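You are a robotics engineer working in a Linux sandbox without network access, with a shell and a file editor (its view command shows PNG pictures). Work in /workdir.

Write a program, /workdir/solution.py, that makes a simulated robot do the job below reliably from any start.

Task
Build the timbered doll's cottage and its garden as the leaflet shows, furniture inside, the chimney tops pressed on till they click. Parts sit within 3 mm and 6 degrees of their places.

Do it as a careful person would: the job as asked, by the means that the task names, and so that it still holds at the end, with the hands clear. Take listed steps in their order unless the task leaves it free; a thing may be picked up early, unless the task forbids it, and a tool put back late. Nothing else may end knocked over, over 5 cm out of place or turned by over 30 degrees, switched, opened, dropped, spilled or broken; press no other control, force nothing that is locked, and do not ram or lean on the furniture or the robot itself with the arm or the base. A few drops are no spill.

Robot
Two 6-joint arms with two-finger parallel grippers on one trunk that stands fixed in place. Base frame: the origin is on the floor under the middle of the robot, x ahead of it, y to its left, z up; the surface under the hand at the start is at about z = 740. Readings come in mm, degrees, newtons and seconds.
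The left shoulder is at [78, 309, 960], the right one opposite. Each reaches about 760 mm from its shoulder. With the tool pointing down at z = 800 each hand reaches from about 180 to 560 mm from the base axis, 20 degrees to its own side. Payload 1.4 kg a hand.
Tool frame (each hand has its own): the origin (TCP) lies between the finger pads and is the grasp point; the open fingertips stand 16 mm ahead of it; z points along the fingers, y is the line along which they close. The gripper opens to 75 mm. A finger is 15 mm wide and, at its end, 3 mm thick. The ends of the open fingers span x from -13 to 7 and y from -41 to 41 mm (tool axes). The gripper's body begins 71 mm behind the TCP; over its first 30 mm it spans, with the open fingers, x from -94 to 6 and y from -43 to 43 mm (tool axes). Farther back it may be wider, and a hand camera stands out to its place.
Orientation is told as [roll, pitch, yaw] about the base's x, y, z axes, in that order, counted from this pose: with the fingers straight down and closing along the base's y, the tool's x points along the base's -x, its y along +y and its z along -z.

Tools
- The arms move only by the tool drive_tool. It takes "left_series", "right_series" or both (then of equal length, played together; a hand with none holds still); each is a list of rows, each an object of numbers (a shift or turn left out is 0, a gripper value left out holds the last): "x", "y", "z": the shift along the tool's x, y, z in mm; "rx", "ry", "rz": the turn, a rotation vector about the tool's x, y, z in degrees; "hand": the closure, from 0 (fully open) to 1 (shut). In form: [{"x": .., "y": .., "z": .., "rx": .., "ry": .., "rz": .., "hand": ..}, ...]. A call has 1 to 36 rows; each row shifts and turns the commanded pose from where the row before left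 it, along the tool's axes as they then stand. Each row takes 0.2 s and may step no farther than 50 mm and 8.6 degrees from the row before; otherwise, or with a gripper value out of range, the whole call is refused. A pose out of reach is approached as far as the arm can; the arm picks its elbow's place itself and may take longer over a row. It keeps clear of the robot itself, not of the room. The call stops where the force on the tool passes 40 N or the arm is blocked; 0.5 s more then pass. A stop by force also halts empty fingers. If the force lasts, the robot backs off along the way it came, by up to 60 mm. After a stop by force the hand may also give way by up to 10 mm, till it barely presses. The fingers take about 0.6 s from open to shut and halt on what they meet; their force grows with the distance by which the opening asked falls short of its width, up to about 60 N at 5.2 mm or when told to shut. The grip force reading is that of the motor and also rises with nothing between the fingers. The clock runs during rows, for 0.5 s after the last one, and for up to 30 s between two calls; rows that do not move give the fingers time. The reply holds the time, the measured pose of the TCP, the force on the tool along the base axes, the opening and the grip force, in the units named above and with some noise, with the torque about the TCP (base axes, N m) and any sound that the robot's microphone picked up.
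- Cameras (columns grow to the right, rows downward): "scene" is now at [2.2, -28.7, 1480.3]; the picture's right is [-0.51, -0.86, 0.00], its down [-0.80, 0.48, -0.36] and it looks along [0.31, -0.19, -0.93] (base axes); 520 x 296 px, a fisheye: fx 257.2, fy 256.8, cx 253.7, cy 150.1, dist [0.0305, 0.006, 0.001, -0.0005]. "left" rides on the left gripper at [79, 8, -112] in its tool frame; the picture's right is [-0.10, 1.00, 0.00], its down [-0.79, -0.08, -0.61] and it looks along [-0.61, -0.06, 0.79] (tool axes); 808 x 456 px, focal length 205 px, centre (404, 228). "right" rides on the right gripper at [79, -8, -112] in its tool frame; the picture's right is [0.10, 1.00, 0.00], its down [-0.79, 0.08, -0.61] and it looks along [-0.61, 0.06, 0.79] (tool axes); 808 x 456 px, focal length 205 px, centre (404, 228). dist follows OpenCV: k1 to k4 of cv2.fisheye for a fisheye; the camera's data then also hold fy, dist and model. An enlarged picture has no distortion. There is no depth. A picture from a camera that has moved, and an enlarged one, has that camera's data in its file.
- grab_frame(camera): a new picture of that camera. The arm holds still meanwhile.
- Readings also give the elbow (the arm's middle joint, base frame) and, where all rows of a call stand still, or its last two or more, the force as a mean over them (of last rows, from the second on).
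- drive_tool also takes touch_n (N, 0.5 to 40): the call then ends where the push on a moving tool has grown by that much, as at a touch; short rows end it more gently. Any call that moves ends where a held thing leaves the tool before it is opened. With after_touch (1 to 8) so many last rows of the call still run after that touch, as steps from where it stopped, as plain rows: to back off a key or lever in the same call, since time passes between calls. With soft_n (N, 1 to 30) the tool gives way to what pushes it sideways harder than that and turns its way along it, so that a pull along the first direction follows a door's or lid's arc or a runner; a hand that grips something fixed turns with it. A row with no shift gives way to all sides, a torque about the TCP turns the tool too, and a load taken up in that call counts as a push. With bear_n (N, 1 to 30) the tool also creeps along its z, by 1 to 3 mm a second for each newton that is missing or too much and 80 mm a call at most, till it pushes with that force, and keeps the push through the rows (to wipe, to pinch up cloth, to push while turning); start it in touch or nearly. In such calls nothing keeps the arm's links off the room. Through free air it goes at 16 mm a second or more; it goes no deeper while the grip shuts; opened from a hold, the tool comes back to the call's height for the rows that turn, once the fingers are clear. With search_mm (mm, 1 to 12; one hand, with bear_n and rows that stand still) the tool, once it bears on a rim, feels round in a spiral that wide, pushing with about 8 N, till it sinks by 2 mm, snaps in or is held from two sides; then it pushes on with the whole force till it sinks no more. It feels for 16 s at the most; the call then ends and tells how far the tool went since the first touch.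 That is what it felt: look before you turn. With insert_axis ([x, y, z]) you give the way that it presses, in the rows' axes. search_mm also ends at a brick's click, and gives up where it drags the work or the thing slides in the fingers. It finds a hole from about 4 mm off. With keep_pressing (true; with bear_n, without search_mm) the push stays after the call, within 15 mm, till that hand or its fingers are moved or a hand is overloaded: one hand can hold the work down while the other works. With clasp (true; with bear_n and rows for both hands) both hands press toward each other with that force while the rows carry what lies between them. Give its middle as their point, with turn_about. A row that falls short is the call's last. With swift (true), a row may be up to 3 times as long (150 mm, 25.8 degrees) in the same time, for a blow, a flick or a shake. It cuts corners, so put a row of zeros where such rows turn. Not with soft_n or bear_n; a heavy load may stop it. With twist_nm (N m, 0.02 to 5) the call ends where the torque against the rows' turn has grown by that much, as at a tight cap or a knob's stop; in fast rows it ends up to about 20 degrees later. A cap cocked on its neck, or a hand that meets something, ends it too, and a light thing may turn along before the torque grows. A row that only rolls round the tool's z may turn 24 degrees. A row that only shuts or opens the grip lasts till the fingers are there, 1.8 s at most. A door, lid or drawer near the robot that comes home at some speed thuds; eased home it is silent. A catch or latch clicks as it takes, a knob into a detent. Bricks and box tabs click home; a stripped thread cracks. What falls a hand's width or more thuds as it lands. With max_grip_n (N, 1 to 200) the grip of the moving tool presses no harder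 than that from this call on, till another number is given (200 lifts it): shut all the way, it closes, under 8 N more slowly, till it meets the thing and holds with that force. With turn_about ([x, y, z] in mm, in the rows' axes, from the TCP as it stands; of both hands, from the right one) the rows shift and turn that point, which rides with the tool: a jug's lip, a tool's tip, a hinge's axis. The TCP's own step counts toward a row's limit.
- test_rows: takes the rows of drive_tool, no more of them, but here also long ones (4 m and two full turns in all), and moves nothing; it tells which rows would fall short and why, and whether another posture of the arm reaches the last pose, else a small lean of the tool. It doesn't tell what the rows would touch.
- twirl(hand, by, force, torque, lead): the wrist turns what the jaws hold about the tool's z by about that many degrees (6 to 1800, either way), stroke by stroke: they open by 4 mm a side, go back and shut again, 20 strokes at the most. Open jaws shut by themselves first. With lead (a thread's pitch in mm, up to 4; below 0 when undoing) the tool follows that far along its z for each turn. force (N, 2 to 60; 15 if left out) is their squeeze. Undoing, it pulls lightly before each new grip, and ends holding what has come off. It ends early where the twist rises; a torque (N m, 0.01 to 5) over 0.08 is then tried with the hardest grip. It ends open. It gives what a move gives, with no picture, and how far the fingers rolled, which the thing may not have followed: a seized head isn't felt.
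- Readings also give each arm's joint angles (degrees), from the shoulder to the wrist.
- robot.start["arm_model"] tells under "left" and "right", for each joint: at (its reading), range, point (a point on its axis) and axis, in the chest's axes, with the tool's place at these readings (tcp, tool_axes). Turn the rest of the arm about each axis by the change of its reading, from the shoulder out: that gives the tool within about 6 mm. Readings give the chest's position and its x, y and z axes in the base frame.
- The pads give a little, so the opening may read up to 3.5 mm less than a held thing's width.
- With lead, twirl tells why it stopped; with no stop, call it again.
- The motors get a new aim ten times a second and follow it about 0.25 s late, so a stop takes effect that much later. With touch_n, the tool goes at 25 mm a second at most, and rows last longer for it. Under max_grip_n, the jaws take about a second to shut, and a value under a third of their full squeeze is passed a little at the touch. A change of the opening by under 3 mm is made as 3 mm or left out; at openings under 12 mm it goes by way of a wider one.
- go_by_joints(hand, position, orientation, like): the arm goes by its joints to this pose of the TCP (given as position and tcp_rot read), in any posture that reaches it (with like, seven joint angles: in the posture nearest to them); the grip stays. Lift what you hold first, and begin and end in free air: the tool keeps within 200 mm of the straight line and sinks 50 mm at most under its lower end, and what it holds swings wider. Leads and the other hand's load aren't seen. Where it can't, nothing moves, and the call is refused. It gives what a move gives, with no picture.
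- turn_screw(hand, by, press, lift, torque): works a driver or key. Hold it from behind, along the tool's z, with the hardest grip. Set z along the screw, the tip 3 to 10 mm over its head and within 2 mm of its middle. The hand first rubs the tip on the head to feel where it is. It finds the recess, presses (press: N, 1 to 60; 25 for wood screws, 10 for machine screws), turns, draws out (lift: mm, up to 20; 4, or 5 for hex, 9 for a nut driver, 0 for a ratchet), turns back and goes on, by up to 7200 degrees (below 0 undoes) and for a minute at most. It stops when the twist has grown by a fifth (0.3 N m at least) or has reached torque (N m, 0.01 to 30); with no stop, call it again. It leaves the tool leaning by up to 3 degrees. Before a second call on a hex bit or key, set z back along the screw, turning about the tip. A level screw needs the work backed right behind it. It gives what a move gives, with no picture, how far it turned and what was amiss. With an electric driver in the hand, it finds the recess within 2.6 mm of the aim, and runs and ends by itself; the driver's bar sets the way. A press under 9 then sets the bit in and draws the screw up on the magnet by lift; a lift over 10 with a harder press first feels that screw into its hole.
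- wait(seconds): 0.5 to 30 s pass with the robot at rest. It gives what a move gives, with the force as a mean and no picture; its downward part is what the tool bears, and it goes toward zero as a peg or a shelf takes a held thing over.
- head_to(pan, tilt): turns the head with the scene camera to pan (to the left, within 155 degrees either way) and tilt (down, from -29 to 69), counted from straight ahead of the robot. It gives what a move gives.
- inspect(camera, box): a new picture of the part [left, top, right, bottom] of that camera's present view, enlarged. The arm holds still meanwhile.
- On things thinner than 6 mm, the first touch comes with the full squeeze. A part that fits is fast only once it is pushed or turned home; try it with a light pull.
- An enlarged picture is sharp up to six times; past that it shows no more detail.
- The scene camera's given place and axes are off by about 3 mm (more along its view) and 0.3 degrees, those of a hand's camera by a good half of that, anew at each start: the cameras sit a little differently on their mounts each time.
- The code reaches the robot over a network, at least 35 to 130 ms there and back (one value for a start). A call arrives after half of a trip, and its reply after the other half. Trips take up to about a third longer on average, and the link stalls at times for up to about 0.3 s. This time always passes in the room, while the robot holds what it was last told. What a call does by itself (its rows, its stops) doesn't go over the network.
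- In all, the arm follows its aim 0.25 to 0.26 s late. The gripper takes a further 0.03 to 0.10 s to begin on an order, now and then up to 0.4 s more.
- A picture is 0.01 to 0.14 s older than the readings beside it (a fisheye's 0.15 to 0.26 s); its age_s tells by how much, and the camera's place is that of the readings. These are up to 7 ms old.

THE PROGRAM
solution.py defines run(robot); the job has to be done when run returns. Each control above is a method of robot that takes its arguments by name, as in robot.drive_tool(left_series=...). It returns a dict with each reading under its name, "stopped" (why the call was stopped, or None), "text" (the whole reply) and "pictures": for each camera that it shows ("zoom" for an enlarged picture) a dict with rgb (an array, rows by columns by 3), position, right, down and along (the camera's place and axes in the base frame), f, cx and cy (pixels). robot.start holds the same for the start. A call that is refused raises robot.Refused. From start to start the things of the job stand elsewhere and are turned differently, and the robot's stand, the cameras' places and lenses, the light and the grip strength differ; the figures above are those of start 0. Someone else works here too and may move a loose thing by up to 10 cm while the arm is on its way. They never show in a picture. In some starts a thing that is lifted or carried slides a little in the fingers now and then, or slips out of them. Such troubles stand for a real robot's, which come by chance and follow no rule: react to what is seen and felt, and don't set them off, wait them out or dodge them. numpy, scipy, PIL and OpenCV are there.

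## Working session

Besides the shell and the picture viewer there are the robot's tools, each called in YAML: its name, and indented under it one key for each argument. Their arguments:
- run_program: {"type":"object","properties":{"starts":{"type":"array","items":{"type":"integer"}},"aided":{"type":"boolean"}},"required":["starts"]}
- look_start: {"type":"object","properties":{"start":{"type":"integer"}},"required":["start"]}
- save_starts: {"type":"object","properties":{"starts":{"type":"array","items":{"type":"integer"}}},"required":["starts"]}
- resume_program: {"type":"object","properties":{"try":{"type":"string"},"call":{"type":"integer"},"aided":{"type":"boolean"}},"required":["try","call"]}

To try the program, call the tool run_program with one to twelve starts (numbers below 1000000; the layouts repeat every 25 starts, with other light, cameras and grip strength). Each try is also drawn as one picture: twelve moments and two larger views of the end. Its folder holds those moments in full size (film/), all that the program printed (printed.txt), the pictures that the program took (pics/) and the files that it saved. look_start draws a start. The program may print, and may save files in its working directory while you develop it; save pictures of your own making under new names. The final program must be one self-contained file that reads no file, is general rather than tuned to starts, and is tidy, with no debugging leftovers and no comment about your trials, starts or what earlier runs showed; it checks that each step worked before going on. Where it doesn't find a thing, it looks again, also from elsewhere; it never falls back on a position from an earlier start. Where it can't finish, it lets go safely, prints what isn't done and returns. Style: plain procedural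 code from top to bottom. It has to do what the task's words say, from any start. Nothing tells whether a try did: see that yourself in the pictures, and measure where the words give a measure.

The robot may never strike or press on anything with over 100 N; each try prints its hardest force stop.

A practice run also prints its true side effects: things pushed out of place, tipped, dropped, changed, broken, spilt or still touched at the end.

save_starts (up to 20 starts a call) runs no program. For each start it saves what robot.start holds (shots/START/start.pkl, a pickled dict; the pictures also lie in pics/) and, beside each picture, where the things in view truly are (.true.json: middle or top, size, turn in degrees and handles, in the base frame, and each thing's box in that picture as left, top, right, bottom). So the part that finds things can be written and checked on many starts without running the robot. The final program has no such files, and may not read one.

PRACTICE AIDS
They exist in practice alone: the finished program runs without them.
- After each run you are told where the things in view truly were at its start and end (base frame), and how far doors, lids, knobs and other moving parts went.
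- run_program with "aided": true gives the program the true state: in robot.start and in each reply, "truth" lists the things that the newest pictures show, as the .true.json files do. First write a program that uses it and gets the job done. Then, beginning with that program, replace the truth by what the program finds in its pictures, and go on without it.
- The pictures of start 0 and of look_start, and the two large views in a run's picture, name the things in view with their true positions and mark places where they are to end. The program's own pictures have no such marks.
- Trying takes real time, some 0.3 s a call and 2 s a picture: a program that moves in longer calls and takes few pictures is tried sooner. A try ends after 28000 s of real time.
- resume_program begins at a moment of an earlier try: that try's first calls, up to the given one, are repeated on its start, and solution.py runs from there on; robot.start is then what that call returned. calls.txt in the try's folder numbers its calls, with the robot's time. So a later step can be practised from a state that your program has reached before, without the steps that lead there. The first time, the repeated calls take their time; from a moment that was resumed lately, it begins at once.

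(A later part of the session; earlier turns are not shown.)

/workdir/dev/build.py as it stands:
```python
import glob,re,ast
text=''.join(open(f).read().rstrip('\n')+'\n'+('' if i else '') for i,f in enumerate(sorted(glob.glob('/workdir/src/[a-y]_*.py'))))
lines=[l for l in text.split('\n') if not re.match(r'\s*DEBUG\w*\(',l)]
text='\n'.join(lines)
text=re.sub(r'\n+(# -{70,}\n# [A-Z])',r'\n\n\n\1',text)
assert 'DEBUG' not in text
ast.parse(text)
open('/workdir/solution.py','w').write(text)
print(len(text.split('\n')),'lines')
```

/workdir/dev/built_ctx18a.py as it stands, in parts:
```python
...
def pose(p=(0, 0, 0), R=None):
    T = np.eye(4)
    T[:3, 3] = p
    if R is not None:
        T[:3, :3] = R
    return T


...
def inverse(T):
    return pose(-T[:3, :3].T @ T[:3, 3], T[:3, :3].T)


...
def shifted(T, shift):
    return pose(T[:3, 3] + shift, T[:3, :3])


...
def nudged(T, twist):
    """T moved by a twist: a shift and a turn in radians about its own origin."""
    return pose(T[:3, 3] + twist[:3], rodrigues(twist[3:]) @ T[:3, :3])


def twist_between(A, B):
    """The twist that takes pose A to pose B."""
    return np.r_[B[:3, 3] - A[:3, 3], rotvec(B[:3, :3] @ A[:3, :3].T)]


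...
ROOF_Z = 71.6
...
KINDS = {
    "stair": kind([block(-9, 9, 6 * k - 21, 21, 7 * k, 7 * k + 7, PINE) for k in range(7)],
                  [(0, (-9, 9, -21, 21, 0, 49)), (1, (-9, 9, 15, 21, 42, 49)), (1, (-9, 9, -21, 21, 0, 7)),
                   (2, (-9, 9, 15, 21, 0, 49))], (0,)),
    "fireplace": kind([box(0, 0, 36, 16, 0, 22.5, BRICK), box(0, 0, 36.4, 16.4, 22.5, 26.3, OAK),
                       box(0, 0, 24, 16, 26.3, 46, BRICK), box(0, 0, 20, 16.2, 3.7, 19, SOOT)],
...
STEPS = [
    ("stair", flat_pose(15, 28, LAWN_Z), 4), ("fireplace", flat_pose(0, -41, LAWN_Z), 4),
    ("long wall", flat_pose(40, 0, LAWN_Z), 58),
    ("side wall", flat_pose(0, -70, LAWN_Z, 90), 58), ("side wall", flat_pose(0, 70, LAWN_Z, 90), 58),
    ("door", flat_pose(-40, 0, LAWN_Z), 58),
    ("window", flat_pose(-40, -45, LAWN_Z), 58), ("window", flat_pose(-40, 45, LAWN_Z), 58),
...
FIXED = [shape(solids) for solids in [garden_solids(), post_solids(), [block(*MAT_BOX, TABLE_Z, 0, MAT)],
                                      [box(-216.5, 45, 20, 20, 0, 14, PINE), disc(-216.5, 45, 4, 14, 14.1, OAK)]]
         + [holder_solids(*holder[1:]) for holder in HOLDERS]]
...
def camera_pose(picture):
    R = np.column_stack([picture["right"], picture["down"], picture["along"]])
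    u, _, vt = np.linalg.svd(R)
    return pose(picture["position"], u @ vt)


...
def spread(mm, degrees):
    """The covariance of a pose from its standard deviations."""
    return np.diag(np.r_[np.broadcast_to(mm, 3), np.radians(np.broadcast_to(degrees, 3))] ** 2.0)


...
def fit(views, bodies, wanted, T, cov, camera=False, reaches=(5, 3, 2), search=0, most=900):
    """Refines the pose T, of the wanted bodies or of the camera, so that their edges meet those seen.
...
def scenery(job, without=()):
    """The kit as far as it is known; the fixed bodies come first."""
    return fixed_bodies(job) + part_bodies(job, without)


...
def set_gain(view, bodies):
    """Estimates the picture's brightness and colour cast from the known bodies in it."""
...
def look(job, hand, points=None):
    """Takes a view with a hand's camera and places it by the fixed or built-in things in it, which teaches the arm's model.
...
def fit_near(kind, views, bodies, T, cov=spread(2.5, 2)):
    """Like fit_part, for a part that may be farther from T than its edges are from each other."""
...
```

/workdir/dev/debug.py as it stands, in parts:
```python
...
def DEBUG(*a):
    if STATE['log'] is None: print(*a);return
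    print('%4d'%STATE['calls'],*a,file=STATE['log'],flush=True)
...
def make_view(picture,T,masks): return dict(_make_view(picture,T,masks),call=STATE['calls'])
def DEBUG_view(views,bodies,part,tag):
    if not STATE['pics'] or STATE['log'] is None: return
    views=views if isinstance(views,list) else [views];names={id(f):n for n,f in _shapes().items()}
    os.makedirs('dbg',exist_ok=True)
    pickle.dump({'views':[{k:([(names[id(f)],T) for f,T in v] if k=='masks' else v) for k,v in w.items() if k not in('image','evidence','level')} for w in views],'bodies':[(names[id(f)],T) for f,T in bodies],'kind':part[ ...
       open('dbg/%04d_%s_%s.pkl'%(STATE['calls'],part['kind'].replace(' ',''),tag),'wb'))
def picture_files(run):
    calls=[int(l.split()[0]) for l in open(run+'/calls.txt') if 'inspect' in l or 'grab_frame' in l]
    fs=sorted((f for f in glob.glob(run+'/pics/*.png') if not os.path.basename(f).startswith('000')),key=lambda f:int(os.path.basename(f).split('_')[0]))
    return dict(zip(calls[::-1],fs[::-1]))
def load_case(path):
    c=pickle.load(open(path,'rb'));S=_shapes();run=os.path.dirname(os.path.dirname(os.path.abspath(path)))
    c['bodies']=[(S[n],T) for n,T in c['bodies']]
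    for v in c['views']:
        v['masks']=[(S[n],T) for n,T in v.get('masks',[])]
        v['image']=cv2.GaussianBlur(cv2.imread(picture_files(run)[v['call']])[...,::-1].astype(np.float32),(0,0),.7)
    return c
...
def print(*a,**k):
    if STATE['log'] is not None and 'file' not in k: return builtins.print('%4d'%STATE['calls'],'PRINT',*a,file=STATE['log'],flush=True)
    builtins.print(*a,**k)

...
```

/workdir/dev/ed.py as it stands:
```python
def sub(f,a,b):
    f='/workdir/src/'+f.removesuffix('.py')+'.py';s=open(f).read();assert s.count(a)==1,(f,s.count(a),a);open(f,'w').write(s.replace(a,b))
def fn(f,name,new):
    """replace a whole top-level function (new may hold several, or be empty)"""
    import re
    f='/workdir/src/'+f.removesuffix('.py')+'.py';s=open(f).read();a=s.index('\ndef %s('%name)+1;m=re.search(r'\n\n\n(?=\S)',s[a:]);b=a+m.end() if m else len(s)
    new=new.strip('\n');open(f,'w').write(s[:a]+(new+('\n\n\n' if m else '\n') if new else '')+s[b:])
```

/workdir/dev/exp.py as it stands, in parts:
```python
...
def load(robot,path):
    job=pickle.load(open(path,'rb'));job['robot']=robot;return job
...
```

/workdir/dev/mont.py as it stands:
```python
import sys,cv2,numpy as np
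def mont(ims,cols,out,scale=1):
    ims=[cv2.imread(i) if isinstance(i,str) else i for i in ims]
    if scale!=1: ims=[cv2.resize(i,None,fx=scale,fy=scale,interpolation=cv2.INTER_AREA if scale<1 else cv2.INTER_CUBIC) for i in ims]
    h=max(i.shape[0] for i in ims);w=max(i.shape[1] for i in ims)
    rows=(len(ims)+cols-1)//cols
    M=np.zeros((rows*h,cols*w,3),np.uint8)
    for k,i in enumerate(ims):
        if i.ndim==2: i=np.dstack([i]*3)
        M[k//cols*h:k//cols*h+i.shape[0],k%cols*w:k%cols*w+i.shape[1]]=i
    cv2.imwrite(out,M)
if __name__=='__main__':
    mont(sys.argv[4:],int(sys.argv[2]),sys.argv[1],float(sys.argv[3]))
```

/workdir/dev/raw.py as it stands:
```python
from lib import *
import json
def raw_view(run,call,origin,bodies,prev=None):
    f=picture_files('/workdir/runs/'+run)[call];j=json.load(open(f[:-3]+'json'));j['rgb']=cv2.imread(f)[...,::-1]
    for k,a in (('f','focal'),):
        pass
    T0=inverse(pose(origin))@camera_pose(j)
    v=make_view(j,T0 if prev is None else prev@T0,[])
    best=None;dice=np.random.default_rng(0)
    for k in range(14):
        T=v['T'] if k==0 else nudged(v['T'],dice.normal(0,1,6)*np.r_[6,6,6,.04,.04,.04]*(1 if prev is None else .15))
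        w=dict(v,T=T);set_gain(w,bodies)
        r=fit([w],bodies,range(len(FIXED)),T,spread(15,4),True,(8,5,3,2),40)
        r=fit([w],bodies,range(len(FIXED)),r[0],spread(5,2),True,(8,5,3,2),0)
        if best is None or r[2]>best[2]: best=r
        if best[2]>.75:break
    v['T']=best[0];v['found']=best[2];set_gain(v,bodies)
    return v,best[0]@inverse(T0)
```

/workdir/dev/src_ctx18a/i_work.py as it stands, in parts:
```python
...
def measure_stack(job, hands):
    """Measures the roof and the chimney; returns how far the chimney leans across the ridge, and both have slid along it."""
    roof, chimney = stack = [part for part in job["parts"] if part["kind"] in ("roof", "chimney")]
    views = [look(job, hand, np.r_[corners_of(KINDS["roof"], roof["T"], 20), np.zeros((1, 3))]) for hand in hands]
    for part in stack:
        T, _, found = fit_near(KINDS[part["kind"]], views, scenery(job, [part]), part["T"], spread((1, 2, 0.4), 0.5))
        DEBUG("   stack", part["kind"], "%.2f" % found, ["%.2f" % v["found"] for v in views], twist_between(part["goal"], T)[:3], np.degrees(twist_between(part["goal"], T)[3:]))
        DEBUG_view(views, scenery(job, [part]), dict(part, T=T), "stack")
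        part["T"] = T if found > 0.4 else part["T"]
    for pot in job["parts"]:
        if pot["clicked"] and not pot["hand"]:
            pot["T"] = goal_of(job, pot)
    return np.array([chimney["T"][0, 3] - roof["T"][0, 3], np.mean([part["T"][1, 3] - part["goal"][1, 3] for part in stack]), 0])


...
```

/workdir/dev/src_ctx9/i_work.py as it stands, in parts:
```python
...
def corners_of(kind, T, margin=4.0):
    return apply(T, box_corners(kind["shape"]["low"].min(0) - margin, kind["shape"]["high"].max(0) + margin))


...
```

```bash
cd /workdir; for r in 055 056 057 058 059 060 061 062 063; do for d in runs/${r}_*; do [ -f $d/log.txt ] && grep -h "SAVED" $d/log.txt | tail -1 | sed "s|^|$(basename $d) |"; done; done | awk '$4=="fence"||$4=="pots"||$4=="pot"' | cut -c1-90 | tail -42; grep -h "stack\|pressed" runs/061_start110/log.txt | cut -c1-150 | grep stack | head -12; ls runs/061_start110/*.pkl | xargs -n1 basename | tr '\n' ' '; grep SAVED runs/061_start110/log.txt | tail -10
```

```text
057_start28 1146 SAVED fence clock 2162 real 2745 cpu 422
057_start45 1130 SAVED fence clock 2119 real 2694 cpu 409
057_start46 1211 SAVED fence clock 2219 real 2717 cpu 394
057_start47 1104 SAVED fence clock 2069 real 2633 cpu 402
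057_start48 1086 SAVED fence clock 1976 real 2551 cpu 376
057_start49 1375 SAVED fence clock 2783 real 3281 cpu 599
057_start50 1912 SAVED fence clock 3809 real 4212 cpu 770
057_start57 1131 SAVED fence clock 2128 real 2645 cpu 394
057_start60 1136 SAVED fence clock 2102 real 2862 cpu 465
057_start65 1350 SAVED fence clock 2512 real 2909 cpu 442
060_start51 1612 SAVED pot clock 3057 real 3585 cpu 620
060_start56 1319 SAVED pot clock 2415 real 2871 cpu 433
060_start62 1623 SAVED fence clock 3131 real 3547 cpu 590
060_start64 1304 SAVED pot clock 2573 real 3073 cpu 513
060_start66 1732 SAVED pot clock 3241 real 4012 cpu 768
060_start68 1120 SAVED fence clock 2061 real 2662 cpu 418
060_start70 1176 SAVED fence clock 2174 real 2574 cpu 376
060_start77 1404 SAVED fence clock 2597 real 3009 cpu 445
060_start82 1516 SAVED fence clock 2847 real 3194 cpu 479
060_start84 1587 SAVED fence clock 3187 real 3858 cpu 723
060_start87 1965 SAVED fence clock 3852 real 3813 cpu 586
061_start100 1347 SAVED fence clock 2730 real 3074 cpu 468
061_start101 1289 SAVED fence clock 2533 real 3023 cpu 470
061_start102 1412 SAVED pot clock 2877 real 3115 cpu 468
061_start103 1426 SAVED fence clock 2762 real 3210 cpu 525
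061_start105 1156 SAVED fence clock 2242 real 2727 cpu 422
061_start109 1296 SAVED fence clock 2557 real 3059 cpu 497
061_start110 1161 SAVED fence clock 2296 real 2759 cpu 414
061_start112 1708 SAVED fence clock 3451 real 3725 cpu 637
061_start114 1230 SAVED fence clock 2479 real 2978 cpu 478
061_start116 1156 SAVED fence clock 2235 real 2716 cpu 417
061_start118 1251 SAVED fence clock 2488 real 2945 cpu 468
 798    stack roof 0.78 ['0.85', '0.84'] [0.66 1.51 0.38] [ 0.14 -0.2   0.16]
 798    stack chimney 0.68 ['0.85', '0.84'] [1.06 1.79 0.48] [  0.06   2.04 179.84]
 807    stack roof 0.77 ['0.86', '0.86'] [0.76 1.48 0.19] [ 0.18 -0.21  0.21]
 807    stack chimney 0.71 ['0.86', '0.86'] [0.9  1.45 0.27] [  0.16   2.16 179.84]
 810    stack roof 0.77 ['0.85', '0.85'] [0.8  1.26 0.17] [ 0.18 -0.17  0.24]
 810    stack chimney 0.79 ['0.85', '0.85'] [0.9  1.11 0.15] [  0.3    1.84 179.81]
 816    stack roof 0.77 ['0.87', '0.86'] [0.8  0.95 0.19] [ 0.2  -0.17  0.26]
 816    stack chimney 0.76 ['0.87', '0.86'] [0.81 0.54 0.11] [  0.14   1.38 179.73]
 822    stack roof 0.78 ['0.87', '0.87'] [0.71 0.86 0.3 ] [ 0.1  -0.16  0.22]
 822    stack chimney 0.64 ['0.87', '0.87'] [1.04 0.44 0.29] [  0.5    1.06 179.74]
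 938    stack roof 0.72 ['0.87', '0.95'] [0.62 2.27 0.24] [0.25 0.03 0.24]
 938    stack chimney 0.72 ['0.87', '0.95'] [ 0.94  1.91 -0.  ] [  -0.58   -0.59 -179.97]
job1032.pkl job1052.pkl job108.pkl job1090.pkl job1102.pkl job1126.pkl job1141.pkl job1161.pkl job137.pkl job157.pkl job212.pkl job227.pkl job256.pkl job270.pkl job291.pkl job306.pkl job332.pkl job347.pkl job370.pkl job383.pkl job409.pkl job422.pkl job46.pkl job460.pkl job482.pkl job504.pkl job524.pkl job554.pkl job568.pkl job593.pkl job605.pkl job635.pkl job657.pkl job680.pkl job698.pkl job731.pkl job752.pkl job786.pkl job823.pkl job845.pkl job878.pkl job90.pkl job923.pkl job963.pkl job984.pkl  923 SAVED held clock 1858 real 2255 cpu 340
 963 SAVED pot clock 1901 real 2345 cpu 351
 984 SAVED held clock 1953 real 2391 cpu 361
1032 SAVED barrel clock 2037 real 2461 cpu 367
1052 SAVED held clock 2088 real 2510 cpu 375
1090 SAVED tree clock 2154 real 2580 cpu 385
1102 SAVED held clock 2187 real 2611 cpu 391
1126 SAVED fence clock 2225 real 2669 cpu 400
1141 SAVED held clock 2265 real 2709 cpu 406
1161 SAVED fence clock 2296 real 2759 cpu 414
```

```bash
cd /workdir && for d in 060_start62 060_start77 060_start82 060_start87 061_start100 061_start102 061_start112 057_start50 057_start57 061_start101 060_start51; do echo "== $d"; grep -h "stack roof\|pot press" runs/$d/log.txt | awk '/pot press/{printf "\n  %s press %s %s:", $1,$5,$6; next}{s=$0; sub(/.*\047\] \[ */,"",s); split(s,a," "); printf " %s(%s)", a[2], $4}'; echo; done; grep -n "def DEBUG_look" -A6 dev/*.py src/*.py | cut -c1-220 | head -12; cat dev/go.sh
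```

```text
== 060_start62

  1166 press 'right', 50),: 3.03(0.67)
  1194 press 'right', 50),:
  1214 press 'right', 60),: 2.82(0.72) 2.31(0.75) 1.47(0.76) 0.75(0.75) -0.07(0.78)
  1341 press 'right', 90),: 1.96(0.60) 1.15(0.73) 0.82(0.73) 1.01(0.87)
== 060_start77

  1018 press 'right', 50),: -0.45(0.83) -0.33(0.86)
  1119 press 'right', 40),: 0.03(0.86) -0.13(0.88) -0.17(0.94)
== 060_start82

  1069 press 'right', 40),: 0.79(0.69) 0.65(0.76)
  1220 press 'right', 60),: 1.59(0.68) 1.68(0.69) 1.48(0.69) 1.65(0.71) 1.45(0.73)
== 060_start87

  1610 press 'right', 50),: 3.19(0.70)
  1636 press 'right', 80),: 2.26(0.80) 1.88(0.77) 1.58(0.76) 0.59(0.79) 0.51(0.78)
  1717 press 'right', 60),: -0.27(0.62) -0.38(0.71) -0.36(0.69)
== 061_start100

  987 press 'right', 40),: 2.01(0.68) 1.77(0.68) 1.14(0.70) 1.05(0.72)
  1086 press 'right', 50),: 3.34(0.63) 1.55(0.63) 0.97(0.61) 0.97(0.68) 2.09(0.85)
== 061_start102

  957 press 'right', 50),: 0.27(0.75) 0.14(0.68)
  1106 press 'right', 50),: 1.97(0.65) 1.77(0.67) 1.76(0.72) 3.01(0.88)
  1381 press 'right', 40),: 2.58(0.77) 1.51(0.75) 1.42(0.84) 2.28(0.88)
== 061_start112

  1316 press 'right', 40),: 1.49(0.78) 1.02(0.78) 0.89(0.78)
  1397 press 'right', 60),: 1.64(0.65) 0.05(0.65) 0.04(0.71) 0.37(0.71)
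== 057_start50

  1291 press 'right', 40),:
  1355 press 'right', 60),: 2.26(0.64)
  1381 press 'right', 40),: 2.47(0.78) 1.41(0.76) 0.54(0.75) -0.48(0.73) -0.25(0.73)
  1593 press 'right', 40),: 0.7(0.73) 1.15(0.79)
  1626 press 'right', 50),: 1.38(0.67) 1.98(0.68) 2.1(0.67) 1.13(0.67) 1.1(0.73)
== 057_start57

  841 press 'right', 41),: 0.37(0.78) 0.85(0.79)
  909 press 'right', 39),: 1.56(0.79) 1.29(0.77) 1.31(0.76)
== 061_start101

  913 press 'left', 30),: -1.91(0.87) -1.76(0.88) -1.66(0.87) -0.96(0.88) -1.22(0.87)
  1005 press 'left', 40),: -0.79(0.86) -0.77(0.86) -1.02(0.84)
== 060_start51

  1076 press 'left', 30),: 1.7(0.84) 1.75(0.83) 1.3(0.79) 0.89(0.82) 0.8(0.88)
  1193 press 'left', 50),:
  1212 press 'left', 41),: 1.61(0.81) 1.74(0.79) 1.57(0.78) 1.39(0.77) 1.04(0.81) 1.21(0.84)
  1593 press 'left', 49),: 0.42(0.71) 0.23(0.78) -0.02(0.80)
dev/debug.py:81:def DEBUG_look(hand,view,T,sure):
dev/debug.py-82-    d=twist_between(view['T'],T)
dev/debug.py-83-    if STATE['log']: print(STATE['calls'],'LOOK',hand,'f %.0f found %.2f'%(view['f'],view['found']),d[:3],np.degrees(d[3:]),'sd',np.sqrt(np.diag(sure))[:3],file=STATE['moves'],flush=True)
dev/debug.py-84-import builtins
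dev/debug.py-85-def print(*a,**k):
dev/debug.py-86-    if STATE['log'] is not None and 'file' not in k: return builtins.print('%4d'%STATE['calls'],'PRINT',*a,file=STATE['log'],flush=True)
dev/debug.py-87-    builtins.print(*a,**k)
#!/bin/bash
# go.sh "python kwargs for dev_run"
cat > /workdir/solution.py <<X
import sys; sys.path.insert(0,'/workdir/dev')
from lib import *
def run(robot): dev_run(robot,$1)
X
```

```bash
cd /workdir && grep -h "SAVED\|pot press\|pot " runs/060_start62/log.txt | awk '$1>1230 && $1<1460' | cut -c1-140; grep -n "def needs_pressing" -A8 src/i_work.py | cut -c1-160; grep -n "def dev_run" -A32 dev/debug.py | cut -c1-200
python3 - <<'EOF'
import sys
sys.path.insert(0,'/workdir/dev')
from ed import *
sub('i_work','''    views = [look(job, hand, np.r_[corners_of(KINDS["roof"], roof["T"], 20), np.zeros((1, 3))]) for hand in hands]
    for part in stack:
        T, _, found = fit_near(KINDS[part["kind"]], views, scenery(job, [part]), part["T"], spread((1, 2, 0.4), 0.5))
        DEBUG("   stack", part["kind"], "%.2f" % found, ["%.2f" % v["found"] for v in views], twist_between(part["goal"], T)[:3], np.degrees(twist_between(part["goal"], T)[3:]))
        DEBUG_view(views, scenery(job, [part]), dict(part, T=T), "stack")
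        part["T"] = T if found > 0.4 else part["T"]
''','''    views = []
    # The hand at the pot may see nothing but the roof, and is then placed by it; so the other hand finds the roof first.
    for hand in reversed(hands):
        views.append(look(job, hand, np.r_[corners_of(KINDS["roof"], roof["T"], 20), np.zeros((1, 3))]))
        for part in stack if hand == hands[0] else [roof]:
            T, _, found = fit_near(KINDS[part["kind"]], views, scenery(job, [part]), part["T"], spread((1, 2, 0.4), 0.5))
            DEBUG("   stack", part["kind"], "%.2f" % found, ["%.2f" % v["found"] for v in views], twist_between(part["goal"], T)[:3], np.degrees(twist_between(part["goal"], T)[3:]))
            DEBUG_view(views, scenery(job, [part]), dict(part, T=T), "stack")
            part["T"] = T if found > 0.4 else part["T"]
''')
EOF
cat > dev/t212b.py <<'EOF'
from raw import *
O=(594.4,20,749);run='069_start212'
kitb=[(FIXED[k],np.eye(4)) for k in range(len(FIXED))]
parts=[(KINDS[n]['shape'],g) for n,g,d in STEPS if n not in('pot','barrel','tree','fence','roof','chimney')]
roofg=[g for n,g,d in STEPS if n=='roof'][0];chg=[g for n,g,d in STEPS if n=='chimney'][0]
bodies=kitb+parts;R,C=KINDS['roof'],KINDS['chimney']
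v,prev=raw_view(run,1218,O,bodies+[(R['shape'],roofg)]);left=[]
for c in (1219,1227,1233,1242):
    v,prev=raw_view(run,c,O,bodies+[(R['shape'],roofg)],prev);left.append(v)
pf=picture_files('/workdir/runs/'+run)
def right(call,roof,ch,corr,wide):
    j=json.load(open(pf[call][:-3]+'json'));j['rgb']=cv2.imread(pf[call])[...,::-1]
    T0=inverse(pose(O))@camera_pose(j);v=make_view(j,corr@T0,[]);b=bodies+[(R['shape'],roof),(C['shape'],ch)];dice=np.random.default_rng(0);fits=[]
    for k in range(30 if wide else 1):
        T=v['T'] if k==0 else nudged(v['T'],dice.normal(0,1,6)*np.r_[6,6,6,.04,.04,.04]);w=dict(v,T=T);set_gain(w,b)
        fits+=[fit([w],b,range(len(b)),T,spread(15,4) if wide else spread(2.5,.4),True,(8,5,3,2),s) for s in(0,30)]
    T,_,f=max(fits,key=lambda r:r[2]);v['T']=T;set_gain(v,b)
    fixed=fit([dict(v)],b,range(len(FIXED)),T,spread(3,1),True,(5,3,2),0)[2]
    return v,T@inverse(T0),f,fixed
cov=spread((1,2,.4),.5)
r0=shifted(roofg,np.array([1.9,3.4,0]));c0=shifted(chg,np.array([1.9,3.4,0]))
_,corr0,f,fx=right(1217,r0,c0,np.eye(4),True);print('right placed',f,'fixed',fx)
for start in (1.,3.4):
  for new in (0,1):
    roof,ch,corr=shifted(roofg,np.array([1.,start,0])),shifted(chg,np.array([1.,start,0])),corr0;out=[]
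    for lv,c in zip(left,(1217,1226,1232,1241)):
        if new:
            T,_,f=fit_near(R,[lv],bodies+[(C['shape'],ch)],roof,cov);roof=T if f>.4 else roof
        rv,corr,f,fx=right(c,roof,ch,corr,False)
        T,_,f=fit_near(R,[rv,lv],bodies+[(C['shape'],ch)],roof,cov);roof=T if f>.4 else roof
        T,_,g=fit_near(C,[rv,lv],bodies+[(R['shape'],roof)],ch,cov);ch=T if g>.4 else ch
        out.append('roof %.1f(%.2f) ch %.1f(%.2f) dx %.1f fixed %.2f|'%(roof[1,3]-roofg[1,3],f,ch[1,3]-chg[1,3],g,ch[0,3]-roof[0,3],fx))
    print('start',start,'new' if new else 'old',*out,flush=True)
EOF
timeout 150 python3 dev/t212b.py
```

```text
1278 SAVED pot clock 2545 real 3070 cpu 502
1285    examined pot 2 (np.float64(0.9501994525335482), np.float64(0.22766226369601783))
1285 pot take right w12.0 tilt 38 lean 0 skew 0 total 8.4 at [-232. -171.    5.] then goal tilt 50 lean 0 cost 3.4 sunk 7
1296 pot goal  tilt 50 lean 0 cost 3.4 sunk 7
1296 SAVED held clock 2579 real 3095 cpu 507
1341 pot press [(np.float64(21.0), 'right', 90), (np.float64(21.1), 'right', 90), (np.float64(21.1), 'right', 90), (np.float64(21.1), 'right
1351 SAVED held clock 2667 real 3171 cpu 516
1383 SAVED pot clock 2698 real 3215 cpu 521
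1402 SAVED held clock 2744 real 3242 cpu 528
1416 SAVED held clock 2773 real 3260 cpu 530
1422 SAVED held clock 2784 real 3269 cpu 531
1449 SAVED held clock 2828 real 3304 cpu 540
421:def needs_pressing(job, part):
422-    """Whether a part is a pot that stands on its peg."""
423-    if part["kind"] != "pot" or part["hand"] or part["T"] is None:
424-        return False
425-    beside, above = foot_errors(KINDS["pot"], part["T"], goal_of(job, part))
426-    return beside < 2.5 and above < 5 and part["T"][2, 2] > 0.97
427-
428-
429-def pressing_grip(job, part):
59:def dev_run(robot,resume=None,stop=None,body=None,limit=1600):
60-    STATE.update(limit=limit,log=open('log.txt','w'),moves=open('moves.txt','w'),stop=stop,t0=time.time());robot=Counting(robot)
61-    try:
62-        if resume and robot.start['clock']>1:
63-            cands=[]
64-            for run,call in resume:
65-                f=glob.glob('/workdir/runs/%s/job%d.pkl'%(run if '_' in run else run+'*',call))[0];job=pickle.load(open(f,'rb'));cands.append((abs(job['reply']['clock']-robot.start['clock']),f,call
66-            _,f,call,job=min(cands,key=lambda c:c[0])
67-            for part in job['parts']: part.setdefault('tried',[]);part.setdefault('examined',False);part.setdefault('doubted',False);part.setdefault('clicked',False);part.setdefault('rounds',0);par
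68-            job.setdefault('base',np.eye(4));job.setdefault('board',np.eye(4));job.setdefault('handled',True)
69-            if 'overview' not in job: job['overview']=robot.r.grab_frame(camera='scene')['pictures']['scene']
70-            STATE['calls']=STATE['first']=call;job['robot']=robot;DEBUG('resumed',f)
71-        else:
72-            job=new_job(robot);get_bearings(job)
73-        (body or build)(job)
74-        builtins.print('left:',[p['kind'] for p in job['parts'] if not p['done']])
75-    except SystemExit: pass
76-    DEBUG('END cpu %.0f real %.0f'%(time.process_time(),time.time()-STATE['t0']))
77-
78-def DEBUG_trace(e):
79-    import traceback
80-    if not isinstance(e,Mishap): DEBUG('TRACE',traceback.format_exc())
81-def DEBUG_look(hand,view,T,sure):
82-    d=twist_between(view['T'],T)
83-    if STATE['log']: print(STATE['calls'],'LOOK',hand,'f %.0f found %.2f'%(view['f'],view['found']),d[:3],np.degrees(d[3:]),'sd',np.sqrt(np.diag(sure))[:3],file=STATE['moves'],flush=True)
84-import builtins
85-def print(*a,**k):
86-    if STATE['log'] is not None and 'file' not in k: return builtins.print('%4d'%STATE['calls'],'PRINT',*a,file=STATE['log'],flush=True)
87-    builtins.print(*a,**k)
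88-
89-def load_job(f):
90-    job=pickle.load(open(f,'rb'));job.setdefault('base',np.eye(4));job.setdefault('board',np.eye(4));job.setdefault('handled',True)
91-    for p in job['parts']: p.setdefault('rounds',0);p.setdefault('pushes',0);p.setdefault('tried',[]);p.setdefault('clicked',False)
right placed 0.8895705521472392 fixed 0.0
start 1.0 old roof 2.0(0.74) ch 1.0(0.29) dx -0.5 fixed 0.00| roof 1.7(0.83) ch 1.0(0.38) dx -0.8 fixed 0.00| roof 1.6(0.73) ch 1.0(0.33) dx -0.6 fixed 0.00| roof 2.2(0.65) ch 1.0(0.27) dx -2.2 fixed 0.00|
start 1.0 new roof 3.4(0.84) ch 1.0(0.35) dx -1.0 fixed 0.00| roof 1.9(0.82) ch 1.0(0.36) dx -1.0 fixed 0.00| roof -0.0(0.80) ch -2.2(0.40) dx 0.9 fixed 0.00| roof -3.2(0.80) ch -2.2(0.33) dx -0.5 fixed 0.00|
start 3.4 old roof 3.6(0.85) ch 3.4(0.39) dx -0.7 fixed 0.00| roof 2.9(0.82) ch 3.4(0.27) dx -0.6 fixed 0.00| roof 3.3(0.71) ch 3.4(0.36) dx -0.5 fixed 0.00| roof 2.9(0.60) ch 3.4(0.27) dx -2.5 fixed 0.00|
start 3.4 new roof 3.4(0.84) ch 3.4(0.39) dx -0.9 fixed 0.00| roof 1.9(0.81) ch 3.4(0.34) dx -1.0 fixed 0.00| roof -0.0(0.80) ch 3.4(0.38) dx -0.1 fixed 0.00| roof -4.2(0.82) ch 3.4(0.08) dx -3.0 fixed 0.00|
```

```bash
cd /workdir && python3 - <<'EOF'
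import sys
sys.path.insert(0,'/workdir/dev')
from ed import *
sub('i_work','''            DEBUG_view(views, scenery(job, [part]), dict(part, T=T), "stack")
            part["T"] = T if found > 0.4 else part["T"]
''','''            DEBUG_view(views, scenery(job, [part]), dict(part, T=T), "stack")
            if found > 0.4:
                chimney["T"] = T @ inverse(part["T"]) @ chimney["T"]
                part["T"] = T
''')
EOF
python3 dev/build.py && python3 dev/names.py && diff dev/built_ctx18a.py solution.py; cp solution.py dev/built_ctx18b.py
cat > /tmp/unit.py <<'EOF'
import sys,glob,pickle
sys.path.insert(0,'/workdir/dev')
import importlib.util,numpy as np
from lib import load_job,ROOF_Z
fs=sorted(glob.glob('/workdir/runs/06[01]_start*/dbg/*stack*'))
print(len(fs),fs[:3])
d=pickle.load(open(fs[0],'rb'));print(type(d),[type(x) for x in d] if not isinstance(d,dict) else d.keys())
EOF
python3 /tmp/unit.py; grep -n "def DEBUG_view" -A6 dev/debug.py | cut -c1-220
```

```text
2967 lines
unused set()
2730,2733c2730,2738
<     views = [look(job, hand, np.r_[corners_of(KINDS["roof"], roof["T"], 20), np.zeros((1, 3))]) for hand in hands]
<     for part in stack:
<         T, _, found = fit_near(KINDS[part["kind"]], views, scenery(job, [part]), part["T"], spread((1, 2, 0.4), 0.5))
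<         part["T"] = T if found > 0.4 else part["T"]
---
>     views = []
>     # The hand at the pot may see nothing but the roof, and is then placed by it; so the other hand finds the roof first.
>     for hand in reversed(hands):
>         views.append(look(job, hand, np.r_[corners_of(KINDS["roof"], roof["T"], 20), np.zeros((1, 3))]))
>         for part in stack if hand == hands[0] else [roof]:
>             T, _, found = fit_near(KINDS[part["kind"]], views, scenery(job, [part]), part["T"], spread((1, 2, 0.4), 0.5))
>             if found > 0.4:
>                 chimney["T"] = T @ inverse(part["T"]) @ chimney["T"]
>                 part["T"] = T
374 ['/workdir/runs/060_start51/dbg/1103_chimney_stack.pkl', '/workdir/runs/060_start51/dbg/1103_roof_stack.pkl', '/workdir/runs/060_start51/dbg/1111_chimney_stack.pkl']
<class 'dict'> dict_keys(['views', 'bodies', 'kind', 'T', 'tag', 'first'])
27:def DEBUG_view(views,bodies,part,tag):
28-    if not STATE['pics'] or STATE['log'] is None: return
29-    views=views if isinstance(views,list) else [views];names={id(f):n for n,f in _shapes().items()}
30-    os.makedirs('dbg',exist_ok=True)
31-    pickle.dump({'views':[{k:([(names[id(f)],T) for f,T in v] if k=='masks' else v) for k,v in w.items() if k not in('image','evidence','level')} for w in views],'bodies':[(names[id(f)],T) for f,T in bodies],'kind':pa
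32-       open('dbg/%04d_%s_%s.pkl'%(STATE['calls'],part['kind'].replace(' ',''),tag),'wb'))
33-def picture_files(run):
```

```bash
cd /workdir && sed -n 33,50p dev/debug.py | cut -c1-240; cat dev/case.py | cut -c1-200
```

```text
def picture_files(run):
    calls=[int(l.split()[0]) for l in open(run+'/calls.txt') if 'inspect' in l or 'grab_frame' in l]
    fs=sorted((f for f in glob.glob(run+'/pics/*.png') if not os.path.basename(f).startswith('000')),key=lambda f:int(os.path.basename(f).split('_')[0]))
    return dict(zip(calls[::-1],fs[::-1]))
def load_case(path):
    c=pickle.load(open(path,'rb'));S=_shapes();run=os.path.dirname(os.path.dirname(os.path.abspath(path)))
    c['bodies']=[(S[n],T) for n,T in c['bodies']]
    for v in c['views']:
        v['masks']=[(S[n],T) for n,T in v.get('masks',[])]
        v['image']=cv2.GaussianBlur(cv2.imread(picture_files(run)[v['call']])[...,::-1].astype(np.float32),(0,0),.7)
    return c
def case_picture(c,T=None,scale=1,full=False):
    B=c['bodies']+[(KINDS[c['kind']]['shape'],c['T'] if T is None else T)]
    return [overlay(v,B,None if full else [len(B)-1],scale=scale) for v in c['views']]
def DEBUG_save(job,tag):
    if STATE['log'] is None or (tag!='held' and STATE['calls']==STATE.get('first')): return
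    DEBUG('SAVED',tag,'clock %.0f real %.0f cpu %.0f'%(job['reply']['clock'],time.time()-STATE['t0'],time.process_time()))
    pickle.dump({k:v for k,v in job.items() if k not in('robot','ground')},open('job%d.pkl'%STATE['calls'],'wb'))
from lib import *
# case.py RUN pats [size cols margin_mm full]  -> v/a.png, crops around the part
a=sys.argv+[None]*6;run=a[1].replace('runs/','');size=int(a[3] or 300);cols=int(a[4] or 4);margin=float(a[5] or 14)
fs=sorted(f for pat in a[2].split(',') for f in glob.glob('/workdir/runs/%s/dbg/*%s*.pkl'%(run,pat)));ims=[]
for f in fs:
    c=load_case(f);B=c['bodies']+[(KINDS[c['kind']]['shape'],c['T'])]
    for v in c['views']:
        p=project(v,corners_of(KINDS[c['kind']],c['T'],margin))[0].clip(0,v['size']);r=max(np.ptp(p,axis=0).max()/2,20);m=(p.min(0)+p.max(0))/2;s=size/2/r
        im=overlay(v,B,None if a[6] else [len(B)-1],scale=s);im=cv2.getRectSubPix(cv2.copyMakeBorder(im,size,size,size,size,0),(size,size),tuple(float(u) for u in m*s+size))
        cv2.putText(im,os.path.basename(f)[:-4],(3,14),0,.45,(0,0,255),1);ims.append(im)
mont(ims,min(cols,len(ims)),'/workdir/v/a.png',1)
```

```bash
cd /workdir && cat > dev/t_stack.py <<'EOF'
from lib import *
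half=int(sys.argv[1]);t0=time.time();cov=spread((1,2,.4),.5);dice=np.random.default_rng(half);out=[]
fs=sorted(glob.glob('/workdir/runs/06[01]_start*/dbg/*roof_stack.pkl'));fs=[fs[k] for k in dice.permutation(len(fs)) if k%2==half]
for f in fs:
    if time.time()-t0>45: break
    c=load_case(f)
    if len(c['views'])<2: continue
    for v in c['views']: set_gain(v,c['bodies']+[(KINDS['roof']['shape'],c['T'])])
    start=shifted(c['T'],np.array([0,dice.choice([-1.5,1.5]),0]))
    T1,_,f1=fit_near(KINDS['roof'],c['views'][1:],c['bodies'],start,cov);T1=T1 if f1>.4 else start
    T2,_,f2=fit_near(KINDS['roof'],c['views'],c['bodies'],T1,cov)
    out.append(np.r_[(T1-c['T'])[:2,3],(T2-c['T'])[:2,3]])
    if np.abs(out[-1]).max()>.8: print(f[14:],out[-1],'%.2f %.2f'%(f1,f2))
out=np.array(out);print(len(out),'rms',np.sqrt((out**2).mean(0)),'max',np.abs(out).max(0))
EOF
(timeout 100 python3 dev/t_stack.py 0 & timeout 100 python3 dev/t_stack.py 1; wait)
```

```text
060_start70/dbg/0858_roof_stack.pkl [-1.45  0.23 -0.13  0.02] 0.76 0.82
061_start102/dbg/1142_roof_stack.pkl [-2.63 -0.18 -0.34 -0.29] 0.86 0.67
060_start66/dbg/1011_roof_stack.pkl [-2.37 -0.   -0.02 -0.08] 0.82 0.72
060_start87/dbg/1662_roof_stack.pkl [-2.    0.89  0.05 -0.03] 0.81 0.78
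060_start64/dbg/1051_roof_stack.pkl [-1.13  0.48 -0.07 -0.04] 0.83 0.80
060_start62/dbg/1369_roof_stack.pkl [ 1.15 -0.65  1.18 -0.68] 0.85 0.73
060_start56/dbg/1318_roof_stack.pkl [0.89 0.68 0.01 0.01] 0.79 0.69
26 rms [0.97 0.34 0.28 0.17] max [2.63 0.89 1.18 0.68]
061_start100/dbg/1033_roof_stack.pkl [-2.3   1.34 -0.15 -0.05] 0.72 0.73
061_start102/dbg/0980_roof_stack.pkl [-1.89  0.14  0.18 -0.07] 0.69 0.79
060_start56/dbg/1064_roof_stack.pkl [-2.21 -0.26 -0.05 -0.05] 0.81 0.70
061_start112/dbg/1423_roof_stack.pkl [-2.13 -0.01 -0.13 -0.17] 0.79 0.65
060_start56/dbg/1056_roof_stack.pkl [-2.   -0.3  -0.01 -0.03] 0.79 0.74
060_start66/dbg/1055_roof_stack.pkl [1.94 1.94 0.02 0.02] 0.79 0.72
060_start64/dbg/1056_roof_stack.pkl [-1.32  0.37 -0.07 -0.06] 0.83 0.79
061_start100/dbg/1131_roof_stack.pkl [-2.38  0.26 -0.23 -0.21] 0.76 0.69
27 rms [1.15 0.5  0.19 0.11] max [2.38 1.94 0.63 0.37]
```

run_program:
  starts: [224,226,228,229,230]

```text
start 224: the program ran to its end; ended at 2811 s after 1379 calls; force stops 0; side effects: none; picture: runs/070_start224/film.png
truly, at the start (base frame, mm): long wall panel middle [478.0, 252.0, 778.0], turned -90.0 degrees; red door panel middle [426.0, 340.0, 778.0], turned -90.0 degrees; side wall panel middle [374.0, 220.0, 778.0], turned -90.0 degrees; window panel middle [374.0, 340.0, 778.0], turned -90.0 degrees; side wall panel middle [426.0, 220.0, 778.0], turned -90.0 degrees; window panel middle [322.0, 202.0, 778.0], turned -90.0 degrees; brick fireplace middle [328.0, 382.0, 772.0], turned 171.0 degrees; stair flight middle [202.0, 374.0, 773.0], turned 137.0 degrees; loft floor middle [242.0, 255.0, 763.0], turned -90.0 degrees; gable panel middle [318.0, -195.0, 774.0], turned -90.0 degrees;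 gable panel middle [370.0, -195.0, 774.0], turned -90.0 degrees; attic cot middle [289.0, -212.0, 757.0], turned -93.0 degrees; slate roof middle [450.0, -230.0, 788.0], turned -90.0 degrees; chimney stack middle [330.0, -324.0, 764.0], turned -75.0 degrees; picket fence middle [288.0, 75.0, 763.0], turned -90.0 degrees; picket fence middle [288.0, -35.0, 763.0], turned -90.0 degrees
truly, at the end (base frame, mm): red door panel middle [406.0, 20.0, 792.0], turned 89.0 degrees; side wall panel middle [445.0, -50.0, 792.0], turned 0.0 degrees; window panel middle [405.0, -24.0, 792.0], turned 90.0 degrees; window panel middle [406.0, 66.0, 792.0], turned -91.0 degrees; loft floor middle [445.0, 20.0, 835.0], turned -91.0 degrees; gable panel middle [445.0, -49.0, 851.0], turned 179.0 degrees; slate roof middle [445.0, 20.0, 860.0], turned -91.0 degrees; chimney stack middle [445.0, -28.0, 906.0], turned -91.0 degrees; picket fence middle [346.0, 73.0, 777.0], turned -91.0 degrees; picket fence middle [345.0, -31.0, 777.0], turned -90.0 degrees; tiny apple tree middle [418.0, 127.0, 798.0], turned 11.0 degrees; rain butt middle [409.0, -82.0, 775.0], turned -4.0 degrees; chimney top middle [445.0, -38.0, 922.0], turned 168.0 degrees; chimney top middle [445.0, -18.0, 922.0], turned -146.0 degrees
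The cottage and its garden are built.

start 226: the program ran to its end; ended at 3086 s after 1555 calls; force stops 0; side effects: none; picture: runs/070_start226/film.png
truly, at the start (base frame, mm): long wall panel middle [578.0, 302.0, 778.0], turned -90.0 degrees; red door panel middle [526.0, 390.0, 778.0], turned -90.0 degrees; side wall panel middle [474.0, 270.0, 778.0], turned -90.0 degrees; window panel middle [474.0, 390.0, 778.0], turned -90.0 degrees; side wall panel middle [526.0, 270.0, 778.0], turned -90.0 degrees; window panel middle [422.0, 252.0, 778.0], turned -90.0 degrees; brick fireplace middle [540.0, 441.0, 772.0], turned 38.0 degrees; stair flight middle [419.0, 437.0, 773.0], turned 165.0 degrees; loft floor middle [342.0, 305.0, 763.0], turned -90.0 degrees; gable panel middle [418.0, -145.0, 774.0], turned -90.0 degrees; gable panel middle [470.0, -145.0, 774.0], turned -90.0 degrees; attic cot middle [292.0, -301.0, 757.0], turned 88.0 degrees; slate roof middle [538.0, -316.0, 783.0], turned -147.0 degrees; chimney stack middle [371.0, -84.0, 764.0], turned -34.0 degrees; picket fence middle [388.0, 125.0, 763.0], turned -90.0 degrees; picket fence middle [388.0, 15.0, 763.0], turned -90.0 degrees
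truly, at the end (base frame, mm): red door panel middle [504.0, 71.0, 792.0], turned 90.0 degrees; side wall panel middle [545.0, 1.0, 792.0], turned 0.0 degrees; window panel middle [504.0, 26.0, 792.0], turned 90.0 degrees; window panel middle [505.0, 116.0, 792.0], turned -90.0 degrees; loft floor middle [544.0, 71.0, 835.0], turned -90.0 degrees; gable panel middle [545.0, 1.0, 851.0], turned 180.0 degrees; slate roof middle [545.0, 72.0, 860.0], turned -90.0 degrees; chimney stack middle [545.0, 24.0, 906.0], turned 91.0 degrees; picket fence middle [445.0, 123.0, 777.0], turned -90.0 degrees; picket fence middle [445.0, 19.0, 777.0], turned -90.0 degrees; tiny apple tree middle [516.0, 177.0, 798.0], turned 168.0 degrees; rain butt middle [508.0, -32.0, 775.0], turned 172.0 degrees; chimney top middle [545.0, 14.0, 922.0], turned -101.0 degrees; chimney top middle [545.0, 34.0, 922.0], turned -119.0 degrees
The cottage and its garden are built.

start 228: the program ran to its end; ended at 2579 s after 1279 calls; force stops 0; side effects: none; picture: runs/070_start228/film.png
truly, at the start (base frame, mm): long wall panel middle [528.0, 302.0, 778.0], turned -90.0 degrees; red door panel middle [476.0, 390.0, 778.0], turned -90.0 degrees; side wall panel middle [424.0, 270.0, 778.0], turned -90.0 degrees; window panel middle [424.0, 390.0, 778.0], turned -90.0 degrees; side wall panel middle [476.0, 270.0, 778.0], turned -90.0 degrees; window panel middle [372.0, 252.0, 778.0], turned -90.0 degrees; brick fireplace middle [513.0, 457.0, 772.0], turned 107.0 degrees; stair flight middle [254.0, 83.0, 773.0], turned 125.0 degrees; loft floor middle [292.0, 305.0, 763.0], turned -90.0 degrees; gable panel middle [368.0, -145.0, 774.0], turned -90.0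 degrees; gable panel middle [420.0, -145.0, 774.0], turned -90.0 degrees; attic cot middle [343.0, -62.0, 757.0], turned 98.0 degrees; slate roof middle [495.0, -299.0, 788.0], turned 53.0 degrees; chimney stack middle [314.0, -148.0, 764.0], turned 72.0 degrees; picket fence middle [338.0, 125.0, 763.0], turned -90.0 degrees; picket fence middle [338.0, 15.0, 763.0], turned -90.0 degrees
truly, at the end (base frame, mm): red door panel middle [454.0, 70.0, 792.0], turned 90.0 degrees; side wall panel middle [494.0, 0.0, 792.0], turned 0.0 degrees; window panel middle [454.0, 25.0, 792.0], turned 90.0 degrees; window panel middle [454.0, 115.0, 792.0], turned 89.0 degrees; loft floor middle [495.0, 71.0, 835.0], turned -90.0 degrees; gable panel middle [496.0, 0.0, 851.0], turned -180.0 degrees; slate roof middle [495.0, 71.0, 860.0], turned -90.0 degrees; chimney stack middle [496.0, 23.0, 906.0], turned 92.0 degrees; picket fence middle [394.0, 123.0, 777.0], turned -90.0 degrees; picket fence middle [395.0, 19.0, 777.0], turned -90.0 degrees; tiny apple tree middle [466.0, 176.0, 798.0], turned -151.0 degrees; rain butt middle [458.0, -32.0, 775.0], turned -40.0 degrees; chimney top middle [496.0, 13.0, 922.0], turned -99.0 degrees; chimney top middle [495.0, 33.0, 922.0], turned -144.0 degrees
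The cottage and its garden are built.

start 229: the program ran to its end; ended at 2428 s after 1189 calls; force stops 0; side effects: none; picture: runs/070_start229/film.png
truly, at the start (base frame, mm): long wall panel middle [528.0, 202.0, 778.0], turned -90.0 degrees; red door panel middle [476.0, 290.0, 778.0], turned -90.0 degrees; side wall panel middle [424.0, 170.0, 778.0], turned -90.0 degrees; window panel middle [424.0, 290.0, 778.0], turned -90.0 degrees; side wall panel middle [476.0, 170.0, 778.0], turned -90.0 degrees; window panel middle [372.0, 152.0, 778.0], turned -90.0 degrees; brick fireplace middle [446.0, 373.0, 763.0], turned 97.0 degrees; stair flight middle [508.0, 377.0, 770.0], turned 52.0 degrees; loft floor middle [304.0, 330.0, 763.0], turned 165.0 degrees; gable panel middle [368.0, -245.0, 774.0], turned -90.0 degrees; gable panel middle [420.0, -245.0, 774.0], turned -90.0 degrees; attic cot middle [395.0, -328.0, 757.0], turned 77.0 degrees; slate roof middle [516.0, -365.0, 788.0], turned 2.0 degrees; chimney stack middle [242.0, -123.0, 764.0], turned 49.0 degrees; picket fence middle [338.0, 25.0, 763.0], turned -90.0 degrees; picket fence middle [338.0, -85.0, 763.0], turned -90.0 degrees
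truly, at the end (base frame, mm): red door panel middle [454.0, -30.0, 792.0], turned -90.0 degrees; side wall panel middle [494.0, -100.0, 792.0], turned -180.0 degrees; window panel middle [454.0, -75.0, 792.0], turned -90.0 degrees; window panel middle [454.0, 15.0, 792.0], turned -90.0 degrees; loft floor middle [494.0, -30.0, 835.0], turned -90.0 degrees; gable panel middle [494.0, -99.0, 851.0], turned 180.0 degrees; slate roof middle [494.0, -30.0, 860.0], turned -90.0 degrees; chimney stack middle [494.0, -77.0, 906.0], turned -90.0 degrees; picket fence middle [394.0, 21.0, 777.0], turned -90.0 degrees; picket fence middle [394.0, -83.0, 777.0], turned -90.0 degrees; tiny apple tree middle [466.0, 76.0, 798.0], turned -68.0 degrees; rain butt middle [458.0, -133.0, 775.0], turned -113.0 degrees; chimney top middle [494.0, -67.0, 922.0], turned 145.0 degrees; chimney top middle [494.0, -87.0, 922.0], turned -98.0 degrees
advance: the left arm was stopped: stopped in row 36 (left hand): the held thing left the tool; the commanded pose is now the measured one
The cottage and its garden are built.

start 230: the program ran to its end; ended at 2432 s after 1173 calls; force stops 0; side effects: none; picture: runs/070_start230/film.png
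truly, at the start (base frame, mm): long wall panel middle [478.0, 152.0, 778.0], turned -90.0 degrees; red door panel middle [426.0, 240.0, 778.0], turned -90.0 degrees; side wall panel middle [374.0, 120.0, 778.0], turned -90.0 degrees; window panel middle [374.0, 240.0, 778.0], turned -90.0 degrees; side wall panel middle [426.0, 120.0, 778.0], turned -90.0 degrees; window panel middle [322.0, 102.0, 778.0], turned -90.0 degrees; brick fireplace middle [425.0, 192.0, 772.0], turned -99.0 degrees; stair flight middle [463.0, 276.0, 773.0], turned -37.0 degrees; loft floor middle [233.0, 110.0, 763.0], turned 76.0 degrees; gable panel middle [318.0, -295.0, 774.0], turned -90.0 degrees; gable panel middle [370.0, -295.0, 774.0], turned -90.0 degrees; attic cot middle [387.0, -447.0, 757.0], turned 106.0 degrees; slate roof middle [450.0, -330.0, 788.0], turned -90.0 degrees; chimney stack middle [271.0, -416.0, 764.0], turned -54.0 degrees; picket fence middle [288.0, -25.0, 763.0], turned -90.0 degrees; picket fence middle [288.0, -135.0, 763.0], turned -90.0 degrees
truly, at the end (base frame, mm): red door panel middle [404.0, -80.0, 792.0], turned -90.0 degrees; side wall panel middle [444.0, -150.0, 792.0], turned 180.0 degrees; window panel middle [404.0, -125.0, 792.0], turned -90.0 degrees; side wall panel middle [444.0, -10.0, 792.0], turned 0.0 degrees; window panel middle [404.0, -35.0, 792.0], turned -90.0 degrees; loft floor middle [444.0, -80.0, 835.0], turned -90.0 degrees; gable panel middle [444.0, -151.0, 851.0], turned -180.0 degrees; slate roof middle [444.0, -80.0, 860.0], turned -90.0 degrees; chimney stack middle [443.0, -128.0, 906.0], turned -89.0 degrees; picket fence middle [344.0, -29.0, 777.0], turned -90.0 degrees; picket fence middle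 [344.0, -132.0, 777.0], turned -90.0 degrees; tiny apple tree middle [416.0, 26.0, 798.0], turned -95.0 degrees; rain butt middle [408.0, -182.0, 775.0], turned -86.0 degrees; chimney top middle [444.0, -138.0, 922.0], turned 44.0 degrees; chimney top middle [443.0, -118.0, 922.0], turned 85.0 degrees; brown project board middle [350.0, -80.0, 751.0], turned -90.0 degrees
advance: the left arm fell short of its aim
The cottage and its garden are built.
```

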